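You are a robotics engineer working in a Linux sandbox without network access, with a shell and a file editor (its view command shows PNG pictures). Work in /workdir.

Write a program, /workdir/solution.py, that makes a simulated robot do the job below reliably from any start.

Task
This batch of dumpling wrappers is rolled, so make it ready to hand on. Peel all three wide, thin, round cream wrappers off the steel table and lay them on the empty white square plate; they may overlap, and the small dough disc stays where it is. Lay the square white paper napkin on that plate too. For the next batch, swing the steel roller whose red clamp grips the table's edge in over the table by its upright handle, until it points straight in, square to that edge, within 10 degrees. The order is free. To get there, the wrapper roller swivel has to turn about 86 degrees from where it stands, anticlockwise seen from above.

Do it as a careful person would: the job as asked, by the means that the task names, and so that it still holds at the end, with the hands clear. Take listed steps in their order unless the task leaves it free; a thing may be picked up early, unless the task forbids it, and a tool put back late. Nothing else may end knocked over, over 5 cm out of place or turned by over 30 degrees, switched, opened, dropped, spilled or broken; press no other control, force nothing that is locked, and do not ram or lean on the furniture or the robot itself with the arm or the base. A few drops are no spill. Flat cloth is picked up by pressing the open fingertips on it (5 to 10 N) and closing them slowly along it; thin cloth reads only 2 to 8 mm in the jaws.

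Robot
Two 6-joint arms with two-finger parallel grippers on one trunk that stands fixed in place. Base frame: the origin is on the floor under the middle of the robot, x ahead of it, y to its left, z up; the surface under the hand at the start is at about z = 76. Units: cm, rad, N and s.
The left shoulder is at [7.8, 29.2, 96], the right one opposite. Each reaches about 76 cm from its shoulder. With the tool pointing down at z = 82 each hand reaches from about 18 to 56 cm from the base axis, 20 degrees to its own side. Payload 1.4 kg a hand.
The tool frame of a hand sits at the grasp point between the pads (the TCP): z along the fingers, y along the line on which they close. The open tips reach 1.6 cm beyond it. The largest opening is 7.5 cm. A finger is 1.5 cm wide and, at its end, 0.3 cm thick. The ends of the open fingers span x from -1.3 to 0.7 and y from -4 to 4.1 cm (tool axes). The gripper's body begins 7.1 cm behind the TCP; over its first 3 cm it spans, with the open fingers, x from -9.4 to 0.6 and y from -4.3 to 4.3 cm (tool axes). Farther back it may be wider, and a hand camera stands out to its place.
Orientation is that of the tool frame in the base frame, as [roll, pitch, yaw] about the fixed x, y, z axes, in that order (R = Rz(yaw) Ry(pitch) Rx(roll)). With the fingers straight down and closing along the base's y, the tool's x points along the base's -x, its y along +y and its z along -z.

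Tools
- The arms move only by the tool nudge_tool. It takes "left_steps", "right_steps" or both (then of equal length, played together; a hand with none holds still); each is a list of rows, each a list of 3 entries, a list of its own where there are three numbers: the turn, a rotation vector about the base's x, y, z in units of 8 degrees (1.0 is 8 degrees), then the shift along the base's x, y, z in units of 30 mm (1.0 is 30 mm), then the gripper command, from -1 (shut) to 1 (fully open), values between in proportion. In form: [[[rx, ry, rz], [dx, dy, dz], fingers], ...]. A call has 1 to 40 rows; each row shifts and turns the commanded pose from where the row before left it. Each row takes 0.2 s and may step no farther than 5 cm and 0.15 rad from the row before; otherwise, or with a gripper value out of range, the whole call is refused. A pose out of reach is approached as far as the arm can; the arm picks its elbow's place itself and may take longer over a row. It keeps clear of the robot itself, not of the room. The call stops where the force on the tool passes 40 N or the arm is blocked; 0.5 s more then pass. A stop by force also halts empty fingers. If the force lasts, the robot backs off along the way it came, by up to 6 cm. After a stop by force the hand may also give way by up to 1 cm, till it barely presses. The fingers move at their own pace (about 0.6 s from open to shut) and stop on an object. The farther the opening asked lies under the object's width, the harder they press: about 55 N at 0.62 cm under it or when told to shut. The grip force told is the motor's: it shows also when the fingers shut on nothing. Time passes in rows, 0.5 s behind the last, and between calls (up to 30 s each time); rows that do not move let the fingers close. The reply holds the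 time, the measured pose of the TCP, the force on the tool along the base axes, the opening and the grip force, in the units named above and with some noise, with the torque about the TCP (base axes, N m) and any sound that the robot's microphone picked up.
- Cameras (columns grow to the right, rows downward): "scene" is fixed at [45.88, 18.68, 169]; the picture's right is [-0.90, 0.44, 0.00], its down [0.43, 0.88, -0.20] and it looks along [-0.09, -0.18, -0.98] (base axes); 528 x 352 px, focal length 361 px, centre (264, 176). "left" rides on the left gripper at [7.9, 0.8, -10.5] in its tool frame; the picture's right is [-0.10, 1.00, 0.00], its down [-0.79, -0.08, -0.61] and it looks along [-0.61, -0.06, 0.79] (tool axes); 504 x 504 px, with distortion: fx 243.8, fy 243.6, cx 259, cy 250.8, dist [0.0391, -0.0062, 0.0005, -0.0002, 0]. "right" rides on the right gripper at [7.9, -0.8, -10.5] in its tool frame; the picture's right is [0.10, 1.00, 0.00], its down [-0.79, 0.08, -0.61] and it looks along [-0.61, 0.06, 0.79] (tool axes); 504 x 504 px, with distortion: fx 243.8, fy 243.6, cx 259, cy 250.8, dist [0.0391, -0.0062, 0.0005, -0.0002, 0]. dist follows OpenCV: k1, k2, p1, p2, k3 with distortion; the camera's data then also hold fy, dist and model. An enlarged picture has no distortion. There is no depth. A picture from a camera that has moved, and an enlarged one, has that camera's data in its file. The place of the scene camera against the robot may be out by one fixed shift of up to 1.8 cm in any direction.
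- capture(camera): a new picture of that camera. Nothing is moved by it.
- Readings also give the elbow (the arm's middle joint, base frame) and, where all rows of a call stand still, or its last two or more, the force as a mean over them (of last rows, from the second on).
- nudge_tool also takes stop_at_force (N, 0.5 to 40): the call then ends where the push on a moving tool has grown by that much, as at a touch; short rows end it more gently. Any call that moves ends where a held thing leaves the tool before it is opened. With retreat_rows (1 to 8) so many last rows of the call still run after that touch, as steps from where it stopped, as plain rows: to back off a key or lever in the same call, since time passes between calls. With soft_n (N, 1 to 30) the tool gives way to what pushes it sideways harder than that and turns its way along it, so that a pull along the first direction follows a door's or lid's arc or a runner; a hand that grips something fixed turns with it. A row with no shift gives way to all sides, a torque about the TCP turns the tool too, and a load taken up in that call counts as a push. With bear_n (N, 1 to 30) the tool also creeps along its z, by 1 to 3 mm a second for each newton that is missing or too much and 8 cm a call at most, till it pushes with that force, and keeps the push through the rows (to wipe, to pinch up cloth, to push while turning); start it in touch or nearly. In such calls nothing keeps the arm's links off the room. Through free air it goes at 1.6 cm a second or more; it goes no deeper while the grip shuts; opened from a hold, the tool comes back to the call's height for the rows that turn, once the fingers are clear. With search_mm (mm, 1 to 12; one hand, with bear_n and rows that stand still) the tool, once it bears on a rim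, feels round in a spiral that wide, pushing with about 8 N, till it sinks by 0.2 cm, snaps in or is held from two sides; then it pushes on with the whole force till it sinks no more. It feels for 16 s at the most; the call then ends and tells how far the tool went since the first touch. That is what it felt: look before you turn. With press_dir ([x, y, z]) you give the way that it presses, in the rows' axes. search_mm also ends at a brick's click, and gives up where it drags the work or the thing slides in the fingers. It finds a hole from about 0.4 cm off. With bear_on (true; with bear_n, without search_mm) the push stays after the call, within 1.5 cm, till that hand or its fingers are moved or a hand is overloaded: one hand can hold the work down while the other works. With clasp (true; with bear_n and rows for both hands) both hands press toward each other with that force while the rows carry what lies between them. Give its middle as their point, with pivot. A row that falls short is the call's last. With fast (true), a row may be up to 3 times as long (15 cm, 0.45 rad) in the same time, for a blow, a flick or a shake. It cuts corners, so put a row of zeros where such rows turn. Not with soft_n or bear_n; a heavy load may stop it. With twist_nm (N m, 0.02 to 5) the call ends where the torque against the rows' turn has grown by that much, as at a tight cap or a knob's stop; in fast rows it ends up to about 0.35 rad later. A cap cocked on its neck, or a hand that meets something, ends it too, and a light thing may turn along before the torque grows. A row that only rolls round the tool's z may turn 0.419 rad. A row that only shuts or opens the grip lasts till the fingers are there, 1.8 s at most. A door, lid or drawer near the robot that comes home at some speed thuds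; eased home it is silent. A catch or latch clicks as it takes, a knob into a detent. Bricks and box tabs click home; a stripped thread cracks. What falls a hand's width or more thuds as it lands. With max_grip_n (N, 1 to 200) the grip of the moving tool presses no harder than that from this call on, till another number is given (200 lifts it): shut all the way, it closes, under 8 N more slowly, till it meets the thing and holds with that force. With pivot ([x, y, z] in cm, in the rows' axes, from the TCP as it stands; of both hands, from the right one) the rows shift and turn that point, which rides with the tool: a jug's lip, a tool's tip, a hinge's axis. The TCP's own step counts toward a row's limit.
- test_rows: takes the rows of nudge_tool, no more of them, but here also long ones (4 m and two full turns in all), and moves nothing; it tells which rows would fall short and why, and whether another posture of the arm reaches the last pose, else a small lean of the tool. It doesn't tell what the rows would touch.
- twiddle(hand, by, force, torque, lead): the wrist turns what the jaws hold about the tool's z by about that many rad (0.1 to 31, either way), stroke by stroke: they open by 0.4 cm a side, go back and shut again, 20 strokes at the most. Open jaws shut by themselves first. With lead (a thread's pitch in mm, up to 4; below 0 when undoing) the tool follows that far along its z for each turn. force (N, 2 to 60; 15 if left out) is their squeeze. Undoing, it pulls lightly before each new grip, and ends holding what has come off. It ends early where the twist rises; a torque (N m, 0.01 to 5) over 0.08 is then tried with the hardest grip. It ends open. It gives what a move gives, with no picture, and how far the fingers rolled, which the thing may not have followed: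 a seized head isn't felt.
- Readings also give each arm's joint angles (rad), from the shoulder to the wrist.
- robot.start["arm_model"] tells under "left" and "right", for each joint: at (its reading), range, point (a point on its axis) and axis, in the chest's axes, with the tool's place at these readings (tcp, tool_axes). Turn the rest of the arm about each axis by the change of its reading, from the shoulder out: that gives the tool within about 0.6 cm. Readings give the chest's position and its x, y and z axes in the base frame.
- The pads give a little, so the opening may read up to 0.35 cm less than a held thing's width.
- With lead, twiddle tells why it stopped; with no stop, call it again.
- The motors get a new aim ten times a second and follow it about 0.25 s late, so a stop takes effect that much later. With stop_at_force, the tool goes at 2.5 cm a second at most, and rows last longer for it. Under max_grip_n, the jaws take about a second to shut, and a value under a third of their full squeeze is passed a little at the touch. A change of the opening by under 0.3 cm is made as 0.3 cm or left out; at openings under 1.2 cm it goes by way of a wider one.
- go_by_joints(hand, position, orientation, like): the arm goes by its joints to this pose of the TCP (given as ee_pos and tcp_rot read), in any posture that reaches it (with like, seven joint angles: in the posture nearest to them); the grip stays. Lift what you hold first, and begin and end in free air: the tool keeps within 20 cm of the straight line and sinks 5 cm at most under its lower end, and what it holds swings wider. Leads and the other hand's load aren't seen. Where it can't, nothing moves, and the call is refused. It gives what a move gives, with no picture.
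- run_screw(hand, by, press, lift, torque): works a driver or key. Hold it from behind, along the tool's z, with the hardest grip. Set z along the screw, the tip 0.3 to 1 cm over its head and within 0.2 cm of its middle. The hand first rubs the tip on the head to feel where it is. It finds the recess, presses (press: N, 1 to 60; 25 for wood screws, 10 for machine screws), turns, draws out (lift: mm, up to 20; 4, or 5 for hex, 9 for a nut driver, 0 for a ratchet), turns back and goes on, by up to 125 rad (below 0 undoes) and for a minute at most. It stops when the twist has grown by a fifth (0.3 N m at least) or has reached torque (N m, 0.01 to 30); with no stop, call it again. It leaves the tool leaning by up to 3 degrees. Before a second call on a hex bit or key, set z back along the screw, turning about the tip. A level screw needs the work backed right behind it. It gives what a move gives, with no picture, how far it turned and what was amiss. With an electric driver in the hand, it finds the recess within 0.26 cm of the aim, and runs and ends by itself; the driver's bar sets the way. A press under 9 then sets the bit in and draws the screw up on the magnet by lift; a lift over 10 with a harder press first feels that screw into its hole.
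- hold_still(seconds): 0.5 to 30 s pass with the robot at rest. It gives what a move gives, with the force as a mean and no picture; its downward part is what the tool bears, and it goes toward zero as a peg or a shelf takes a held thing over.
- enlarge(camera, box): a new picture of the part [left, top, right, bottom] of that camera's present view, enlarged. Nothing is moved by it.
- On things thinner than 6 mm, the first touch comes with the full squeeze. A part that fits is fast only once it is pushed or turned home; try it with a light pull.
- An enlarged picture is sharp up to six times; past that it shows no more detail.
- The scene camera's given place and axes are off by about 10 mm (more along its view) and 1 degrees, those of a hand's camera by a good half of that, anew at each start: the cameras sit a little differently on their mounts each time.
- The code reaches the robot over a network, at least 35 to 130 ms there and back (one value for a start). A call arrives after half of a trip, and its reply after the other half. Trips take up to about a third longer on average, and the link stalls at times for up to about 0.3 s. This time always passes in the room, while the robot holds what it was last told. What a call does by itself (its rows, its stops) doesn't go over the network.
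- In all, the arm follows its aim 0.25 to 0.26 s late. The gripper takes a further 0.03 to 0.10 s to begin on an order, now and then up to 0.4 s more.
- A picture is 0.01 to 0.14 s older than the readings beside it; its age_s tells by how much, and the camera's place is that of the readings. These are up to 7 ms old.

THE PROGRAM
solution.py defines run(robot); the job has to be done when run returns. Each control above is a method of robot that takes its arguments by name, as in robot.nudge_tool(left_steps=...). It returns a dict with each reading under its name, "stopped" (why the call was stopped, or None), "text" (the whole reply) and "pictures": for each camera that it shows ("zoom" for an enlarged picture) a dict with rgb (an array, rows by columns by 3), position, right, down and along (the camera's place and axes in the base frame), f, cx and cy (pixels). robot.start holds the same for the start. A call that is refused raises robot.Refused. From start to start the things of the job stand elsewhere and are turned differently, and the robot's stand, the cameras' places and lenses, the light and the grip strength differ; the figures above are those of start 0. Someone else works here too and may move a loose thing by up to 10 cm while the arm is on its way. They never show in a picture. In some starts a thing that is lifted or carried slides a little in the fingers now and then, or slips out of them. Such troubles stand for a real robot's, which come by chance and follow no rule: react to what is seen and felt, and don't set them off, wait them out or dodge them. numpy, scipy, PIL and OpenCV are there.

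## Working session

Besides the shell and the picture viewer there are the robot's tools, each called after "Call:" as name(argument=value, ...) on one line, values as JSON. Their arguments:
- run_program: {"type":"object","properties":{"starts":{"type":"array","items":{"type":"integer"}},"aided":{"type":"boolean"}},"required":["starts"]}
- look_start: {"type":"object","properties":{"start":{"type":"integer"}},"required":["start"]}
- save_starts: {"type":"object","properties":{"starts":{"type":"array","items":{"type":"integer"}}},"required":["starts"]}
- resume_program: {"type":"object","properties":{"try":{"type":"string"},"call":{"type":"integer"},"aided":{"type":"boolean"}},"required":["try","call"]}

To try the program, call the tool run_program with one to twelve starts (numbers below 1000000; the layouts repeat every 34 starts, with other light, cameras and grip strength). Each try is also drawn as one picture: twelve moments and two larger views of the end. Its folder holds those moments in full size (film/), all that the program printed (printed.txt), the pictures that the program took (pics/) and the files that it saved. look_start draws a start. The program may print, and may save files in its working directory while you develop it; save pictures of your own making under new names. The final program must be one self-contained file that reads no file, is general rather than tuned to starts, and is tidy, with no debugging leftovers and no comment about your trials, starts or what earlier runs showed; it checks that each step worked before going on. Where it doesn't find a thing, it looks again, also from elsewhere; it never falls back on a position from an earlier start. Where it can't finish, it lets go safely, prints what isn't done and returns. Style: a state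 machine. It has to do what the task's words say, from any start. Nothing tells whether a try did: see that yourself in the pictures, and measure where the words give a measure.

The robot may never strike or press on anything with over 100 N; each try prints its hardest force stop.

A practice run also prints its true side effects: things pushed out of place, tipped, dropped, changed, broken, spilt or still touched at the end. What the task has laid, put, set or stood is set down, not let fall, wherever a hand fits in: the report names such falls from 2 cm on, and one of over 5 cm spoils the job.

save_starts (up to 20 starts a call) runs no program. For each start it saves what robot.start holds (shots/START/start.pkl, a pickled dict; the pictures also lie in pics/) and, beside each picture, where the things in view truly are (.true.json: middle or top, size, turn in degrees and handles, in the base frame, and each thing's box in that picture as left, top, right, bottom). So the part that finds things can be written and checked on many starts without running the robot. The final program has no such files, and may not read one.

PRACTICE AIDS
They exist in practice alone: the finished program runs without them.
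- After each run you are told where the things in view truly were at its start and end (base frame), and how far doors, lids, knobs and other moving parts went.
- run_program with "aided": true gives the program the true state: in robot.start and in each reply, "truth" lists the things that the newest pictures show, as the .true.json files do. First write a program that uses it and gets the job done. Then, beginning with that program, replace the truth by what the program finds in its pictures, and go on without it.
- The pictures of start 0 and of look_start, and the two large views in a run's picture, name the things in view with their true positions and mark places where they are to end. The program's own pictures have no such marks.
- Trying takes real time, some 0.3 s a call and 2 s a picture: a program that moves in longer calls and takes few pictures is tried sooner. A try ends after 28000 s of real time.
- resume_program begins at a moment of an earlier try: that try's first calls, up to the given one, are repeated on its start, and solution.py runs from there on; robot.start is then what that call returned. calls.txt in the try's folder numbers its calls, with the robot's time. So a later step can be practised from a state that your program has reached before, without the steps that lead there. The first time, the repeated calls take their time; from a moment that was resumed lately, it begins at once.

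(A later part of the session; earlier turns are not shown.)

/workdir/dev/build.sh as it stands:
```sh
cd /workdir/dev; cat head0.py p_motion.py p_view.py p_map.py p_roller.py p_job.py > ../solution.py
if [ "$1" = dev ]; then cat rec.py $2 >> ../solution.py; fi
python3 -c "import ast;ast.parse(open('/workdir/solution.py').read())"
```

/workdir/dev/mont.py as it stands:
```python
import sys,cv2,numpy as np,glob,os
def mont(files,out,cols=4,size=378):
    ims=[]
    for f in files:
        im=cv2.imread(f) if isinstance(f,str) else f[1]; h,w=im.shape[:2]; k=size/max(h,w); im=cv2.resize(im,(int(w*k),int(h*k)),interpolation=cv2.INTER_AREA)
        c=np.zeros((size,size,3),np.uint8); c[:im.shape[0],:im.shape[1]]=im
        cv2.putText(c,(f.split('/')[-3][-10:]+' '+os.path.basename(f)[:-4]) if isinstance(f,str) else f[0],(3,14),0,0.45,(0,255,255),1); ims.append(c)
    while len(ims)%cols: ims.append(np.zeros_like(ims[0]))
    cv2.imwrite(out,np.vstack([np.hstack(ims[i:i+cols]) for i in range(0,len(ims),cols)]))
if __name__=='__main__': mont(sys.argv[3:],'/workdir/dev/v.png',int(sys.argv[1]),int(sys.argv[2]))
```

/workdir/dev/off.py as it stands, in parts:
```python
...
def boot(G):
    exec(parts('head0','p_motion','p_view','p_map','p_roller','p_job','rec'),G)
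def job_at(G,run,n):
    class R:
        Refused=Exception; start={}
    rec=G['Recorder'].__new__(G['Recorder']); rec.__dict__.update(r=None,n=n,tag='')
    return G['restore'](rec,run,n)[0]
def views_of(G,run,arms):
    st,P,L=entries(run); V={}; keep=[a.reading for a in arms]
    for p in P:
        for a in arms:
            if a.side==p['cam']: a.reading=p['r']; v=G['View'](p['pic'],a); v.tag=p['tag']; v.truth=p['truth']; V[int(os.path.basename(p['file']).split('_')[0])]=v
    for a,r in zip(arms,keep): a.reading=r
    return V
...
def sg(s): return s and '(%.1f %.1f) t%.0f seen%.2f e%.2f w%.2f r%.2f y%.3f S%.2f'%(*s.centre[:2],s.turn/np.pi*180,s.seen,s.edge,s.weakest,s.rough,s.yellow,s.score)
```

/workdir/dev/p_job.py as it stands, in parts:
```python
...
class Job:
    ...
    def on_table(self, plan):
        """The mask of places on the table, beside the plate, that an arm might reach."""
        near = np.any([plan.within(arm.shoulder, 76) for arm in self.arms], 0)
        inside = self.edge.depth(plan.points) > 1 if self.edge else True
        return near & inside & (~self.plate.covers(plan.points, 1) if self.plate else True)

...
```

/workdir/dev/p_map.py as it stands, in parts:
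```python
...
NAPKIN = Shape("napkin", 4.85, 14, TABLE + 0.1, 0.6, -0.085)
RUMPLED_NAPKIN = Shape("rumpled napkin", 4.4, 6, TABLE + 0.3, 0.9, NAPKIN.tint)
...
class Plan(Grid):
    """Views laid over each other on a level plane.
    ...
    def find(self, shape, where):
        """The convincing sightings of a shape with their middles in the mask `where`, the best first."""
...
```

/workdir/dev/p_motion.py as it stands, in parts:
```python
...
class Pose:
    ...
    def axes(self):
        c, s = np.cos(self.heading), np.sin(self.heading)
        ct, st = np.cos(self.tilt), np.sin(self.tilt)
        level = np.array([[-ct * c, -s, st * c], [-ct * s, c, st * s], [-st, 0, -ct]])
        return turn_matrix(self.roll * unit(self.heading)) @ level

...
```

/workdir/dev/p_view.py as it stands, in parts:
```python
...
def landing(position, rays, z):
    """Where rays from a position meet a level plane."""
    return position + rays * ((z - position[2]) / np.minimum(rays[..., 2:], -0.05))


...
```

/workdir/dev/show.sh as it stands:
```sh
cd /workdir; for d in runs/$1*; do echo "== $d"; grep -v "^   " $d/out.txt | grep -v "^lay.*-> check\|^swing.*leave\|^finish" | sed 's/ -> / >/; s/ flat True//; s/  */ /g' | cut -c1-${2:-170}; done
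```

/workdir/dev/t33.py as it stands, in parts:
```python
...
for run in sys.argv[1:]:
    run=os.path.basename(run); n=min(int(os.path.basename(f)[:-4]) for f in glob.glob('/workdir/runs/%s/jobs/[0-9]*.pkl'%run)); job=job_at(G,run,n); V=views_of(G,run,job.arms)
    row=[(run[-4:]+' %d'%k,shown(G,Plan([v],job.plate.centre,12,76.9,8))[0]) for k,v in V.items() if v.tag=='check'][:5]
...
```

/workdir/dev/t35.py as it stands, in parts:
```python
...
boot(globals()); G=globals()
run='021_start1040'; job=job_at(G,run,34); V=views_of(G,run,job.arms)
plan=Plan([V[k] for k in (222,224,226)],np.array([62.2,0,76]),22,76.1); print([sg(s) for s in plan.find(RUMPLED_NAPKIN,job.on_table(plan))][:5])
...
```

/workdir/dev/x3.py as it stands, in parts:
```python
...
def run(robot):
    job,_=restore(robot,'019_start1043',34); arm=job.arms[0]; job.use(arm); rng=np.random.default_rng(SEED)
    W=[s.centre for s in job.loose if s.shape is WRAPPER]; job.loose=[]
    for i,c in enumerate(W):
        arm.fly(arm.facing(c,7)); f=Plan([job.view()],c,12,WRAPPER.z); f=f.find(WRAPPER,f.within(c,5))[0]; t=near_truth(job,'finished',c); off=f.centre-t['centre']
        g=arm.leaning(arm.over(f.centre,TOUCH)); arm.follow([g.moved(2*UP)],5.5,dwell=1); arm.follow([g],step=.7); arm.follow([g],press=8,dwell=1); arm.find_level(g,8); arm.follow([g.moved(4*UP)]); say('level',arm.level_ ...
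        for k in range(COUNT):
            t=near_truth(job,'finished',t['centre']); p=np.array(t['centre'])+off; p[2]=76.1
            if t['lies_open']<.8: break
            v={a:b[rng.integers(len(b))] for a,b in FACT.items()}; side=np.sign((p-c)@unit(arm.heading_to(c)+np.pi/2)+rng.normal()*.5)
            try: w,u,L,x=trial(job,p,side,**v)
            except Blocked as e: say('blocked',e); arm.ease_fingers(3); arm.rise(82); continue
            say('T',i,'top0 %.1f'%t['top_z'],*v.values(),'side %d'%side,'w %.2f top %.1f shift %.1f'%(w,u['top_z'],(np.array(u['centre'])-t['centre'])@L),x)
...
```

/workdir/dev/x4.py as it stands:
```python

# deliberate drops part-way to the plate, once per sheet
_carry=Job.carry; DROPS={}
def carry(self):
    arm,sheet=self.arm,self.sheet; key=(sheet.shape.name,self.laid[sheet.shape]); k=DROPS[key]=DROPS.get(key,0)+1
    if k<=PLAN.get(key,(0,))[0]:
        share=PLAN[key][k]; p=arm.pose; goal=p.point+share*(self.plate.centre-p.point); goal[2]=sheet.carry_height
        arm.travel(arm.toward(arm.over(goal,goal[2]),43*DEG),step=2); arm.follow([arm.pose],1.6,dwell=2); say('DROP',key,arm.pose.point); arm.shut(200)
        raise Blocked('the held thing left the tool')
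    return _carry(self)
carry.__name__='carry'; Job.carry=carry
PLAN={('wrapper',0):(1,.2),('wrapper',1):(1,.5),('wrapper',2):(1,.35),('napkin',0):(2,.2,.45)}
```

```bash
cd /workdir/dev; cat > t36.py <<'EOF'
from off import *
boot(globals()); G=globals()
import glob
for run in ['019_start1040','019_start1043','021_start1040']:
    n=min(int(os.path.basename(f)[:-4]) for f in glob.glob('/workdir/runs/%s/jobs/[0-9]*.pkl'%run)); job=job_at(G,run,n); V=views_of(G,run,job.arms)
    nap=[s for s in job.loose if s.shape is NAPKIN][0].centre
    ks=[k for k,v in V.items() if v.tag in('look','check')]
    for i in range(0,len(ks)-2,2):
        g=[V[k] for k in ks[i:i+3]]; c=landing(g[0].position,g[0].axes[:,2],76.1)
        plan=Plan(g,c,22,76.1); f=plan.find(RUMPLED_NAPKIN,job.on_table(plan))
        if f: print(run,ks[i],nap[:2].round(1),[sg(s) for s in f[:3]])
EOF
python3 t36.py; sh build.sh dev x4.py
```

```text
019_start1040 96 [64.8 -2.7] ['(65.4 -2.5) t6 seen0.94 e0.62 w0.38 r0.12 y-0.024 S0.69']
019_start1040 101 [64.8 -2.7] ['(64.1 7.7) t84 seen0.93 e0.41 w0.22 r0.27 y0.005 S0.42']
019_start1040 116 [64.8 -2.7] ['(60.7 27.5) t60 seen1.00 e0.41 w0.25 r0.33 y0.041 S0.45']
019_start1040 141 [64.8 -2.7] ['(64.7 -2.8) t12 seen1.00 e0.57 w0.16 r0.15 y-0.022 S0.45', '(79.2 19.5) t72 seen0.72 e0.57 w0.12 r0.55 y0.002 S0.40']
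019_start1040 145 [64.8 -2.7] ['(47.2 26.0) t84 seen1.00 e0.41 w0.20 r0.18 y0.047 S0.40']
019_start1043 70 [48.1 51. ] ['(60.4 62.2) t30 seen0.75 e0.52 w0.32 r0.65 y0.010 S0.58']
019_start1043 214 [48.1 51. ] ['(58.9 61.8) t66 seen1.00 e0.45 w0.30 r0.56 y0.014 S0.53', '(56.6 67.4) t48 seen0.88 e0.49 w0.16 r0.58 y0.001 S0.41']
021_start1040 65 [64.9 -2.7] ['(64.9 -2.8) t12 seen1.00 e0.58 w0.30 r0.12 y-0.019 S0.59']
021_start1040 94 [64.9 -2.7] ['(65.3 -2.5) t6 seen0.99 e0.62 w0.39 r0.12 y-0.021 S0.70']
021_start1040 99 [64.9 -2.7] ['(64.1 7.8) t84 seen0.92 e0.41 w0.23 r0.29 y0.003 S0.44']
021_start1040 132 [64.9 -2.7] ['(63.6 7.3) t84 seen0.74 e0.53 w0.32 r0.56 y-0.018 S0.59']
021_start1040 166 [64.9 -2.7] ['(63.5 7.6) t78 seen1.00 e0.52 w0.24 r0.53 y-0.012 S0.50']
021_start1040 193 [64.9 -2.7] ['(65.3 -2.5) t6 seen1.00 e0.56 w0.22 r0.07 y0.027 S0.50']
```

Call:
run_program(starts=[1040,1057], aided=true)

```text
start 1040: the program ran to its end; ended at 880 s after 493 calls; force stops 0; side effects: none; picture: runs/022_start1040/film.png
truly, at the start (base frame, cm): finished dumpling wrapper middle [59.0, 26.0, 76.1], its own corners [[56.2, 28.9, 76.1], [56.2, 23.3, 76.1], [61.9, 23.0, 76.1], [61.8, 28.8, 76.1]], 100% lying open; plate of wrappers middle [48.4, 10.8, 77.0], turned 6.0 degrees; finished dumpling wrapper middle [47.0, 26.0, 76.1], its own corners [[44.1, 28.9, 76.1], [44.2, 23.2, 76.1], [50.0, 23.0, 76.1], [49.9, 28.9, 76.1]], 100% lying open; finished dumpling wrapper middle [65.0, 14.0, 76.1], its own corners [[62.2, 17.0, 76.1], [61.9, 11.1, 76.1], [68.1, 11.5, 76.1], [68.0, 16.8, 76.1]], 100% lying open; paper napkin middle [65.0, -3.0, 76.1], its own corners [[58.9, 0.5, 76.0], [60.9, -8.7, 76.0], [70.5, -6.9, 76.0], [68.7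, 2.4, 76.1]], 100% lying open; wrapper roller swivel middle [37.6, -17.1, 78.1], turned to 0.0 degrees (shut 0.0, open 360.0); wrapper roller middle [39.1, -30.6, 78.0], turned to 0.0 degrees (shut 0.0, open 360.0); wrapper roller handle middle [40.8, -43.0, 81.7], turned to -0.0 degrees (shut 0.0, open 30.0); dough disc middle [45.0, -9.0, 76.5]; dough piece middle [70.2, -22.9, 77.2]
truly, at the end (base frame, cm): finished dumpling wrapper middle [49.1, 9.6, 77.1], its own corners [[47.2, 12.9, 77.0], [45.9, 7.8, 77.9], [50.8, 6.1, 76.9], [52.6, 11.3, 76.9]], 100% lying open; plate of wrappers middle [48.4, 10.8, 77.0], turned 6.0 degrees; finished dumpling wrapper middle [46.5, 19.2, 77.3], its own corners [[43.2, 19.7, 76.1], [44.5, 16.9, 77.9], [49.9, 18.1, 77.4], [49.0, 20.1, 76.2]], 71% lying open; finished dumpling wrapper middle [47.6, 12.0, 76.9], its own corners [[44.4, 14.5, 76.9], [45.0, 8.8, 76.9], [51.0, 10.0, 76.9], [50.2, 15.2, 76.9]], 100% lying open; paper napkin middle [57.3, 1.1, 77.1], its own corners [[52.4, 2.1, 78.2], [54.8, -1.2, 77.6], [59.4, -4.1, 77.8], [61.6, 4.7, 78.8]], 62% lying open; wrapper roller swivel middle [38.1, -16.6, 78.1], turned to 83.6 degrees (shut 0.0, open 360.0)
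truly, parts that move: wrapper roller swivel turns from 0 (shut) to 360 (open) degrees: 0 at the start, -3.1 to 83.6 on the way, 83.6 at the end; wrapper roller turns from 0 (shut) to 360 (open) degrees: 0 at the start, -1052.3 to 37.8 on the way, -1052.3 at the end; wrapper roller handle turns from 0 (shut) to 30 (open) degrees: -0 at the start, -0 to -0 on the way, -0 at the end
Stopped in carry: the held thing left the tool
Stopped in carry: the held thing left the tool
Stopped in carry: the held thing left the tool
Stopped in pinch: stopped in row 7 (left hand): the held thing left the tool; the commanded pose is now the measured one
Stopped in carry: the held thing left the tool
Stopped in carry: the held thing left the tool
Not done: 1 wrapper(s) not seen on the plate; 1 napkin(s) not seen on the plate.

start 1057: the program ran to its end; ended at 719 s after 413 calls; force stops 0; side effects: none; picture: runs/022_start1057/film.png
truly, at the start (base frame, cm): finished dumpling wrapper middle [59.0, 26.0, 76.1], its own corners [[56.2, 28.9, 76.1], [56.2, 23.3, 76.1], [61.9, 23.0, 76.1], [61.8, 28.7, 76.1]], 100% lying open; plate of wrappers middle [44.7, 10.0, 77.0], turned 103.0 degrees; finished dumpling wrapper middle [47.0, 26.0, 76.1], its own corners [[44.1, 28.9, 76.1], [44.2, 23.2, 76.1], [50.0, 23.0, 76.1], [49.9, 28.9, 76.1]], 100% lying open; finished dumpling wrapper middle [65.0, 14.0, 76.1], its own corners [[62.2, 17.0, 76.1], [61.9, 11.1, 76.1], [68.1, 11.5, 76.1], [68.0, 16.8, 76.1]], 100% lying open; paper napkin middle [65.0, -3.0, 76.1], its own corners [[58.9, 0.5, 76.0], [60.9, -8.7, 76.0], [70.5, -6.9, 76.0], [68.7, 2.4, 76.1]], 100% lying open; wrapper roller swivel middle [37.6, -17.1, 78.1], turned to 0.0 degrees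 (shut 0.0, open 360.0); wrapper roller middle [39.0, -30.6, 78.0], turned to 0.0 degrees (shut 0.0, open 360.0); dough disc middle [45.0, -9.0, 76.5]; wrapper roller handle middle [40.8, -43.0, 81.7], turned to -0.0 degrees (shut 0.0, open 30.0)
truly, at the end (base frame, cm): finished dumpling wrapper middle [44.5, 10.1, 77.4], its own corners [[42.7, 10.8, 78.2], [42.4, 12.8, 77.6], [47.7, 11.3, 76.9], [46.2, 6.9, 77.8]], 78% lying open; plate of wrappers middle [44.4, 9.0, 77.0], turned 99.0 degrees; finished dumpling wrapper middle [44.2, 7.3, 77.7], its own corners [[41.2, 9.1, 78.0], [42.2, 5.6, 77.0], [47.2, 4.4, 77.7], [46.1, 10.1, 77.6]], 75% lying open; finished dumpling wrapper middle [42.4, 9.5, 77.1], its own corners [[38.4, 10.6, 77.2], [41.3, 6.0, 76.9], [46.4, 9.6, 76.9], [43.1, 10.4, 76.9]], 87% lying open; paper napkin middle [57.4, 2.1, 76.6], its own corners [[54.0, 5.6, 78.1], [53.0, -0.8, 76.1], [61.9, -2.3, 77.1], [59.9, 6.7, 76.0]], 69% lying open; wrapper roller swivel middle [38.1, -16.6, 78.1], turned to 84.2 degrees (shut 0.0, open 360.0); wrapper roller middle [51.6, -16.6, 78.0], turned to -1058.8 degrees (shut 0.0, open 360.0)
truly, parts that move: wrapper roller swivel turns from 0 (shut) to 360 (open) degrees: 0 at the start, -2.5 to 84.2 on the way, 84.2 at the end; wrapper roller turns from 0 (shut) to 360 (open) degrees: 0 at the start, -1058.8 to 31 on the way, -1058.8 at the end; wrapper roller handle turns from 0 (shut) to 30 (open) degrees: -0 at the start, -0 to -0 on the way, -0 at the end
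Stopped in carry: the held thing left the tool
Stopped in carry: the held thing left the tool
Stopped in carry: the held thing left the tool
Stopped in carry: the held thing left the tool
Stopped in carry: the held thing left the tool
Not done: 1 napkin(s) not seen on the plate.
```

```bash
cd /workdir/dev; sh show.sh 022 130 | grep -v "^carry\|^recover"
```

```text
== runs/022_start1040
survey #0 t56 l >choose loose [('w', [59.5, 26.5]), ('w', [65.3, 14.4]), ('w', [47.5, 26.7]), ('n', [64.7, -2.7])] plate [48.66 11
look #34 t71 l >pinch wrapper [65.55 14.59] tilt 36
pinch #38 t96 l >carry w 0.20 level 0.41
DROP ('wrapper', 0) [61.56 12.73 84.1 ]
check #58 t110 l >choose load [] laid []
look #62 t115 l >pinch wrapper [63.36 11.76] flat False tilt 36
pinch #66 t129 l >carry w 0.17 level 0.41
check #79 t145 l >choose load [47, 0] laid [1]
look #81 t150 l >pinch wrapper [59.63 26.54] tilt 21
pinch #85 t171 l >carry w 0.20 level 0.80
DROP ('wrapper', 1) [53.31 18.3 84.1 ]
check #105 t181 l >pinch load [47, 0] laid [1]
pinch #107 t194 l >carry w 0.20 level 0.80
check #120 t208 l >choose load [66, 0] laid [2]
look #122 t213 l >pinch wrapper [47.46 26.77] tilt 2
pinch #126 t233 l >carry w 0.20 level 0.69
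DROP ('wrapper', 2) [47.78 20.43 85.27]
check #145 t241 l >pinch load [66, 0] laid [2]
pinch #147 t255 l >check w 2.49 level 0.69
check #155 t257 l >pinch load [66, 0] laid [2]
pinch #157 t272 l >check w 3.30 level 0.69
check #165 t274 l >pinch load [66, 0] laid [2]
pinch #167 t290 l >check w 5.01 level 0.69
check #175 t293 l >pinch load [66, 0] laid [2]
pinch #177 t307 l >check w 2.49 level 0.69
check #185 t309 l >pinch load [66, 0] laid [2]
pinch #187 t324 l >check w 3.30 level 0.69
check #195 t326 l >pinch load [66, 0] laid [2]
pinch #197 t342 l >check w 5.01 level 0.69
check #205 t344 l >pinch load [66, 0] laid [2]
pinch #207 BLOCKED stopped in row 7 (left hand): the held thing left the tool; the commanded pose is now the measured one [48.02 1
look #214 t361 l >choose wrapper [47.81 20.41] flat False tilt 2
choose #216 t361 l >survey 
survey #216 t419 l >choose loose [('n', [64.7, -2.5])] plate [48.5 11.59] roller -89.4 cast [0.18 0.12]
choose #251 t419 l >survey 
survey #251 t484 l >choose loose [('n', [64.8, -2.7])] plate [48.54 11.54] roller -89.4 cast [0.18 0.12]
choose #285 t484 l >survey 
survey #285 t546 l >choose loose [('n', [64.7, -2.6])] plate [48.53 11.68] roller -89.4 cast [0.18 0.12]
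look #320 t573 r >pinch napkin [64.87 -2.87] tilt 35
pinch #329 t588 r >carry w 0.14 level 0.00
DROP ('napkin', 0) [59.15 -1.71 87.65]
check #340 t606 r >choose load [66, 0] laid [2]
look #348 t617 r >pinch napkin [63.42 0.42] flat False tilt 36
pinch #356 t633 r >carry w 0.17 level 0.00
DROP ('napkin', 0) [55.65 4.46 85.67]
check #367 t651 r >choose load [66, 0] laid [2]
choose #375 t651 r >survey 
survey #375 t707 l >choose loose [] plate [48.53 11.65] roller -89.4 cast [0.18 0.12]
choose #409 t707 l >survey 
survey #409 t769 l >choose loose [] plate [48.55 11.62] roller -89.4 cast [0.18 0.12]
choose #443 t769 l >survey 
survey #443 t831 l >choose loose [] plate [48.52 11.59] roller -89.4 cast [0.18 0.12]
find_handle #477 t843 r >grip_handle roller -83.3
grip_handle #480 t852 r >swing w 3.11 off [-0.83 0.1 0.12] tilt 40
leave_handle #486 t872 r >choose roller 0.7
find_handle #489 t875 r >choose roller 0.0
== runs/022_start1057
survey #0 t57 l >choose loose [('w', [46.3, 26.0]), ('w', [64.3, 13.9]), ('w', [58.3, 26.0]), ('n', [64.1, -3.3])] plate [44.05 9.
look #35 t72 l >pinch wrapper [64.77 14.04] tilt 32
pinch #39 t95 l >carry w 0.20 level -0.13
DROP ('wrapper', 0) [59.54 12.08 84.42]
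check #59 t108 l >choose load [] laid []
look #63 t111 l >pinch wrapper [59.45 10.81] tilt 22
pinch #67 t138 l >carry w 0.22 level -0.51
check #88 t155 l >choose load [35, 0] laid [1]
look #90 t160 l >pinch wrapper [58.69 25.85] tilt 12
pinch #94 t181 l >carry w 0.20 level 0.18
DROP ('wrapper', 1) [50.3 16.85 84.47]
check #114 t193 l >choose load [35, 0] laid [1]
look #118 t197 l >pinch wrapper [52.62 20.12] flat False tilt 2
pinch #122 t211 l >choose w 2.53 level 0.18
look #130 t215 l >pinch wrapper [52.12 20.37] flat False tilt 2
pinch #134 t228 l >carry w 0.24 level 0.18
check #147 t243 l >choose load [52, 0] laid [2]
look #149 t248 l >pinch wrapper [46.75 25.84] tilt 2
pinch #153 t270 l >choose w 2.49 level 0.08
look #169 t276 l >pinch wrapper [46.27 25.79] tilt 2
pinch #173 t296 l >carry w 0.24 level 0.09
DROP ('wrapper', 2) [45.11 18.96 83.88]
check #193 t309 l >choose load [52, 0] laid [2]
look #197 t313 l >pinch wrapper [44.25 21.93] flat False tilt 2
pinch #201 t327 l >choose w 3.28 level 0.09
look #209 t331 l >pinch wrapper [44.11 22.07] flat False tilt 2
pinch #213 t346 l >choose w 4.99 level 0.09
look #221 t351 l >pinch wrapper [43.95 23. ] flat False tilt 2
pinch #225 t371 l >carry w 0.48 level 0.09
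check #238 t386 l >choose load [64, 0] laid [3]
look #240 t401 l >pinch napkin [64.51 -3.55] tilt 36
pinch #248 t420 l >carry w 0.15 level 0.09
DROP ('napkin', 0) [57.7 0.42 87.08]
check #259 t439 l >choose load [64, 0] laid [3]
look #267 t449 l >pinch napkin [63.06 -1.75] flat False tilt 36
pinch #275 t465 l >carry w 0.18 level 0.09
DROP ('napkin', 0) [53.49 3.64 85.9 ]
check #286 t482 l >choose load [64, 0] laid [3]
choose #294 t482 l >survey 
survey #294 t542 l >choose loose [] plate [43.76 8.7 ] roller -89.2 cast [0.08 0.05]
choose #329 t542 l >survey 
survey #329 t607 l >choose loose [] plate [43.73 8.71] roller -89.2 cast [0.08 0.05]
choose #363 t607 l >survey 
survey #363 t669 l >choose loose [] plate [43.78 8.73] roller -89.2 cast [0.08 0.05]
find_handle #397 t680 r >grip_handle roller -83.3
grip_handle #400 t690 r >swing w 3.12 off [-0.89 -0.03 0.38] tilt 40
leave_handle #406 t710 r >choose roller 0.5
find_handle #409 t714 r >choose roller 0.5
```

View /workdir/runs/022_start1040/film.png

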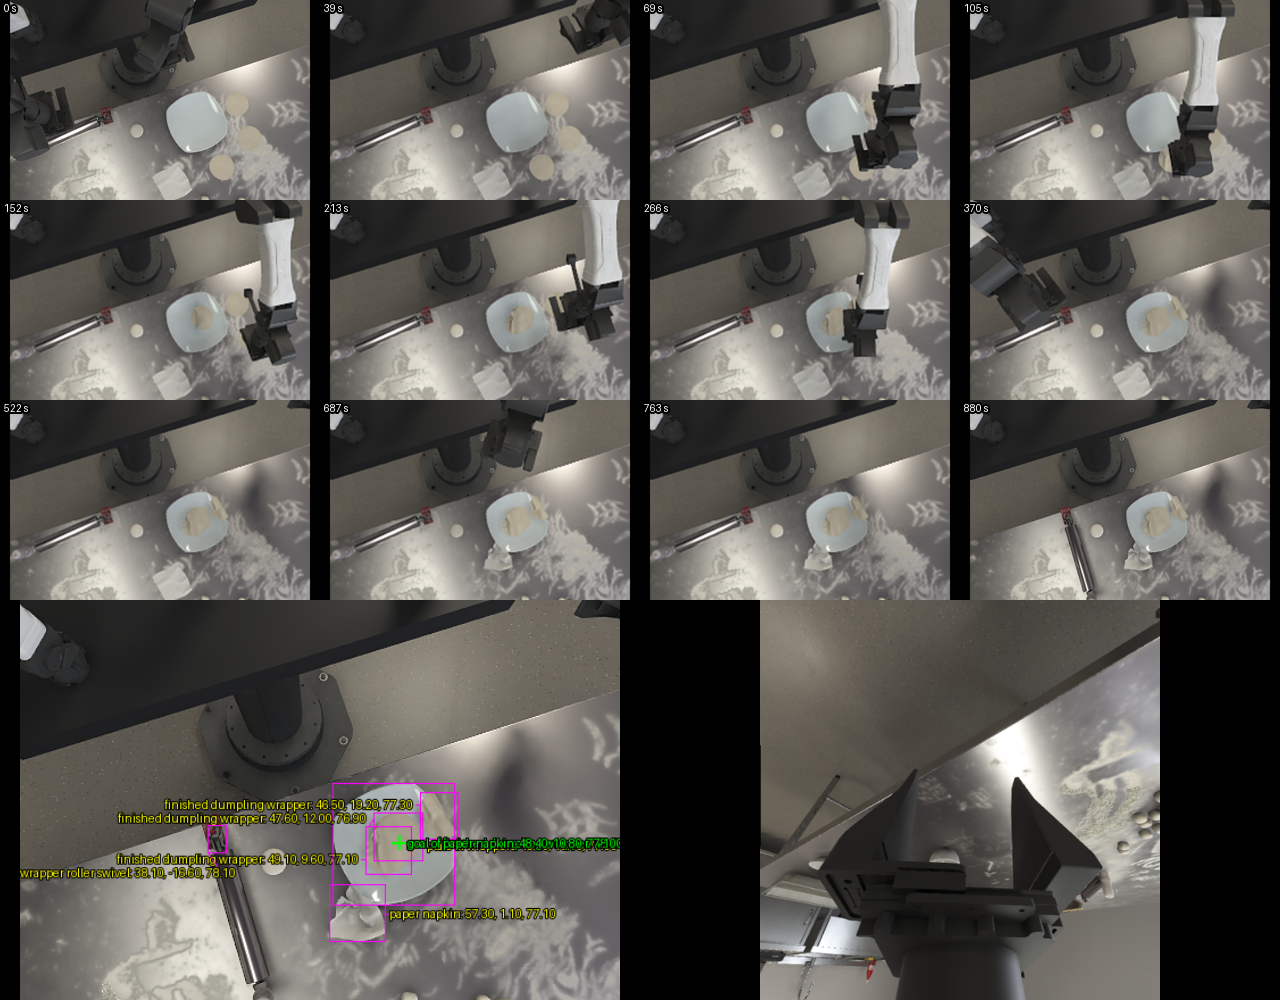

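```bash
cd /workdir/dev; sh build.sh dev; python3 -c "
for l in (2,9,19,32,18,24,27,5,7,13): print(l, 2040+l, (2040+l)%34)"
```

```text
2 2042 2
9 2049 9
19 2059 19
32 2072 32
18 2058 18
24 2064 24
27 2067 27
5 2045 5
7 2047 7
13 2053 13
```

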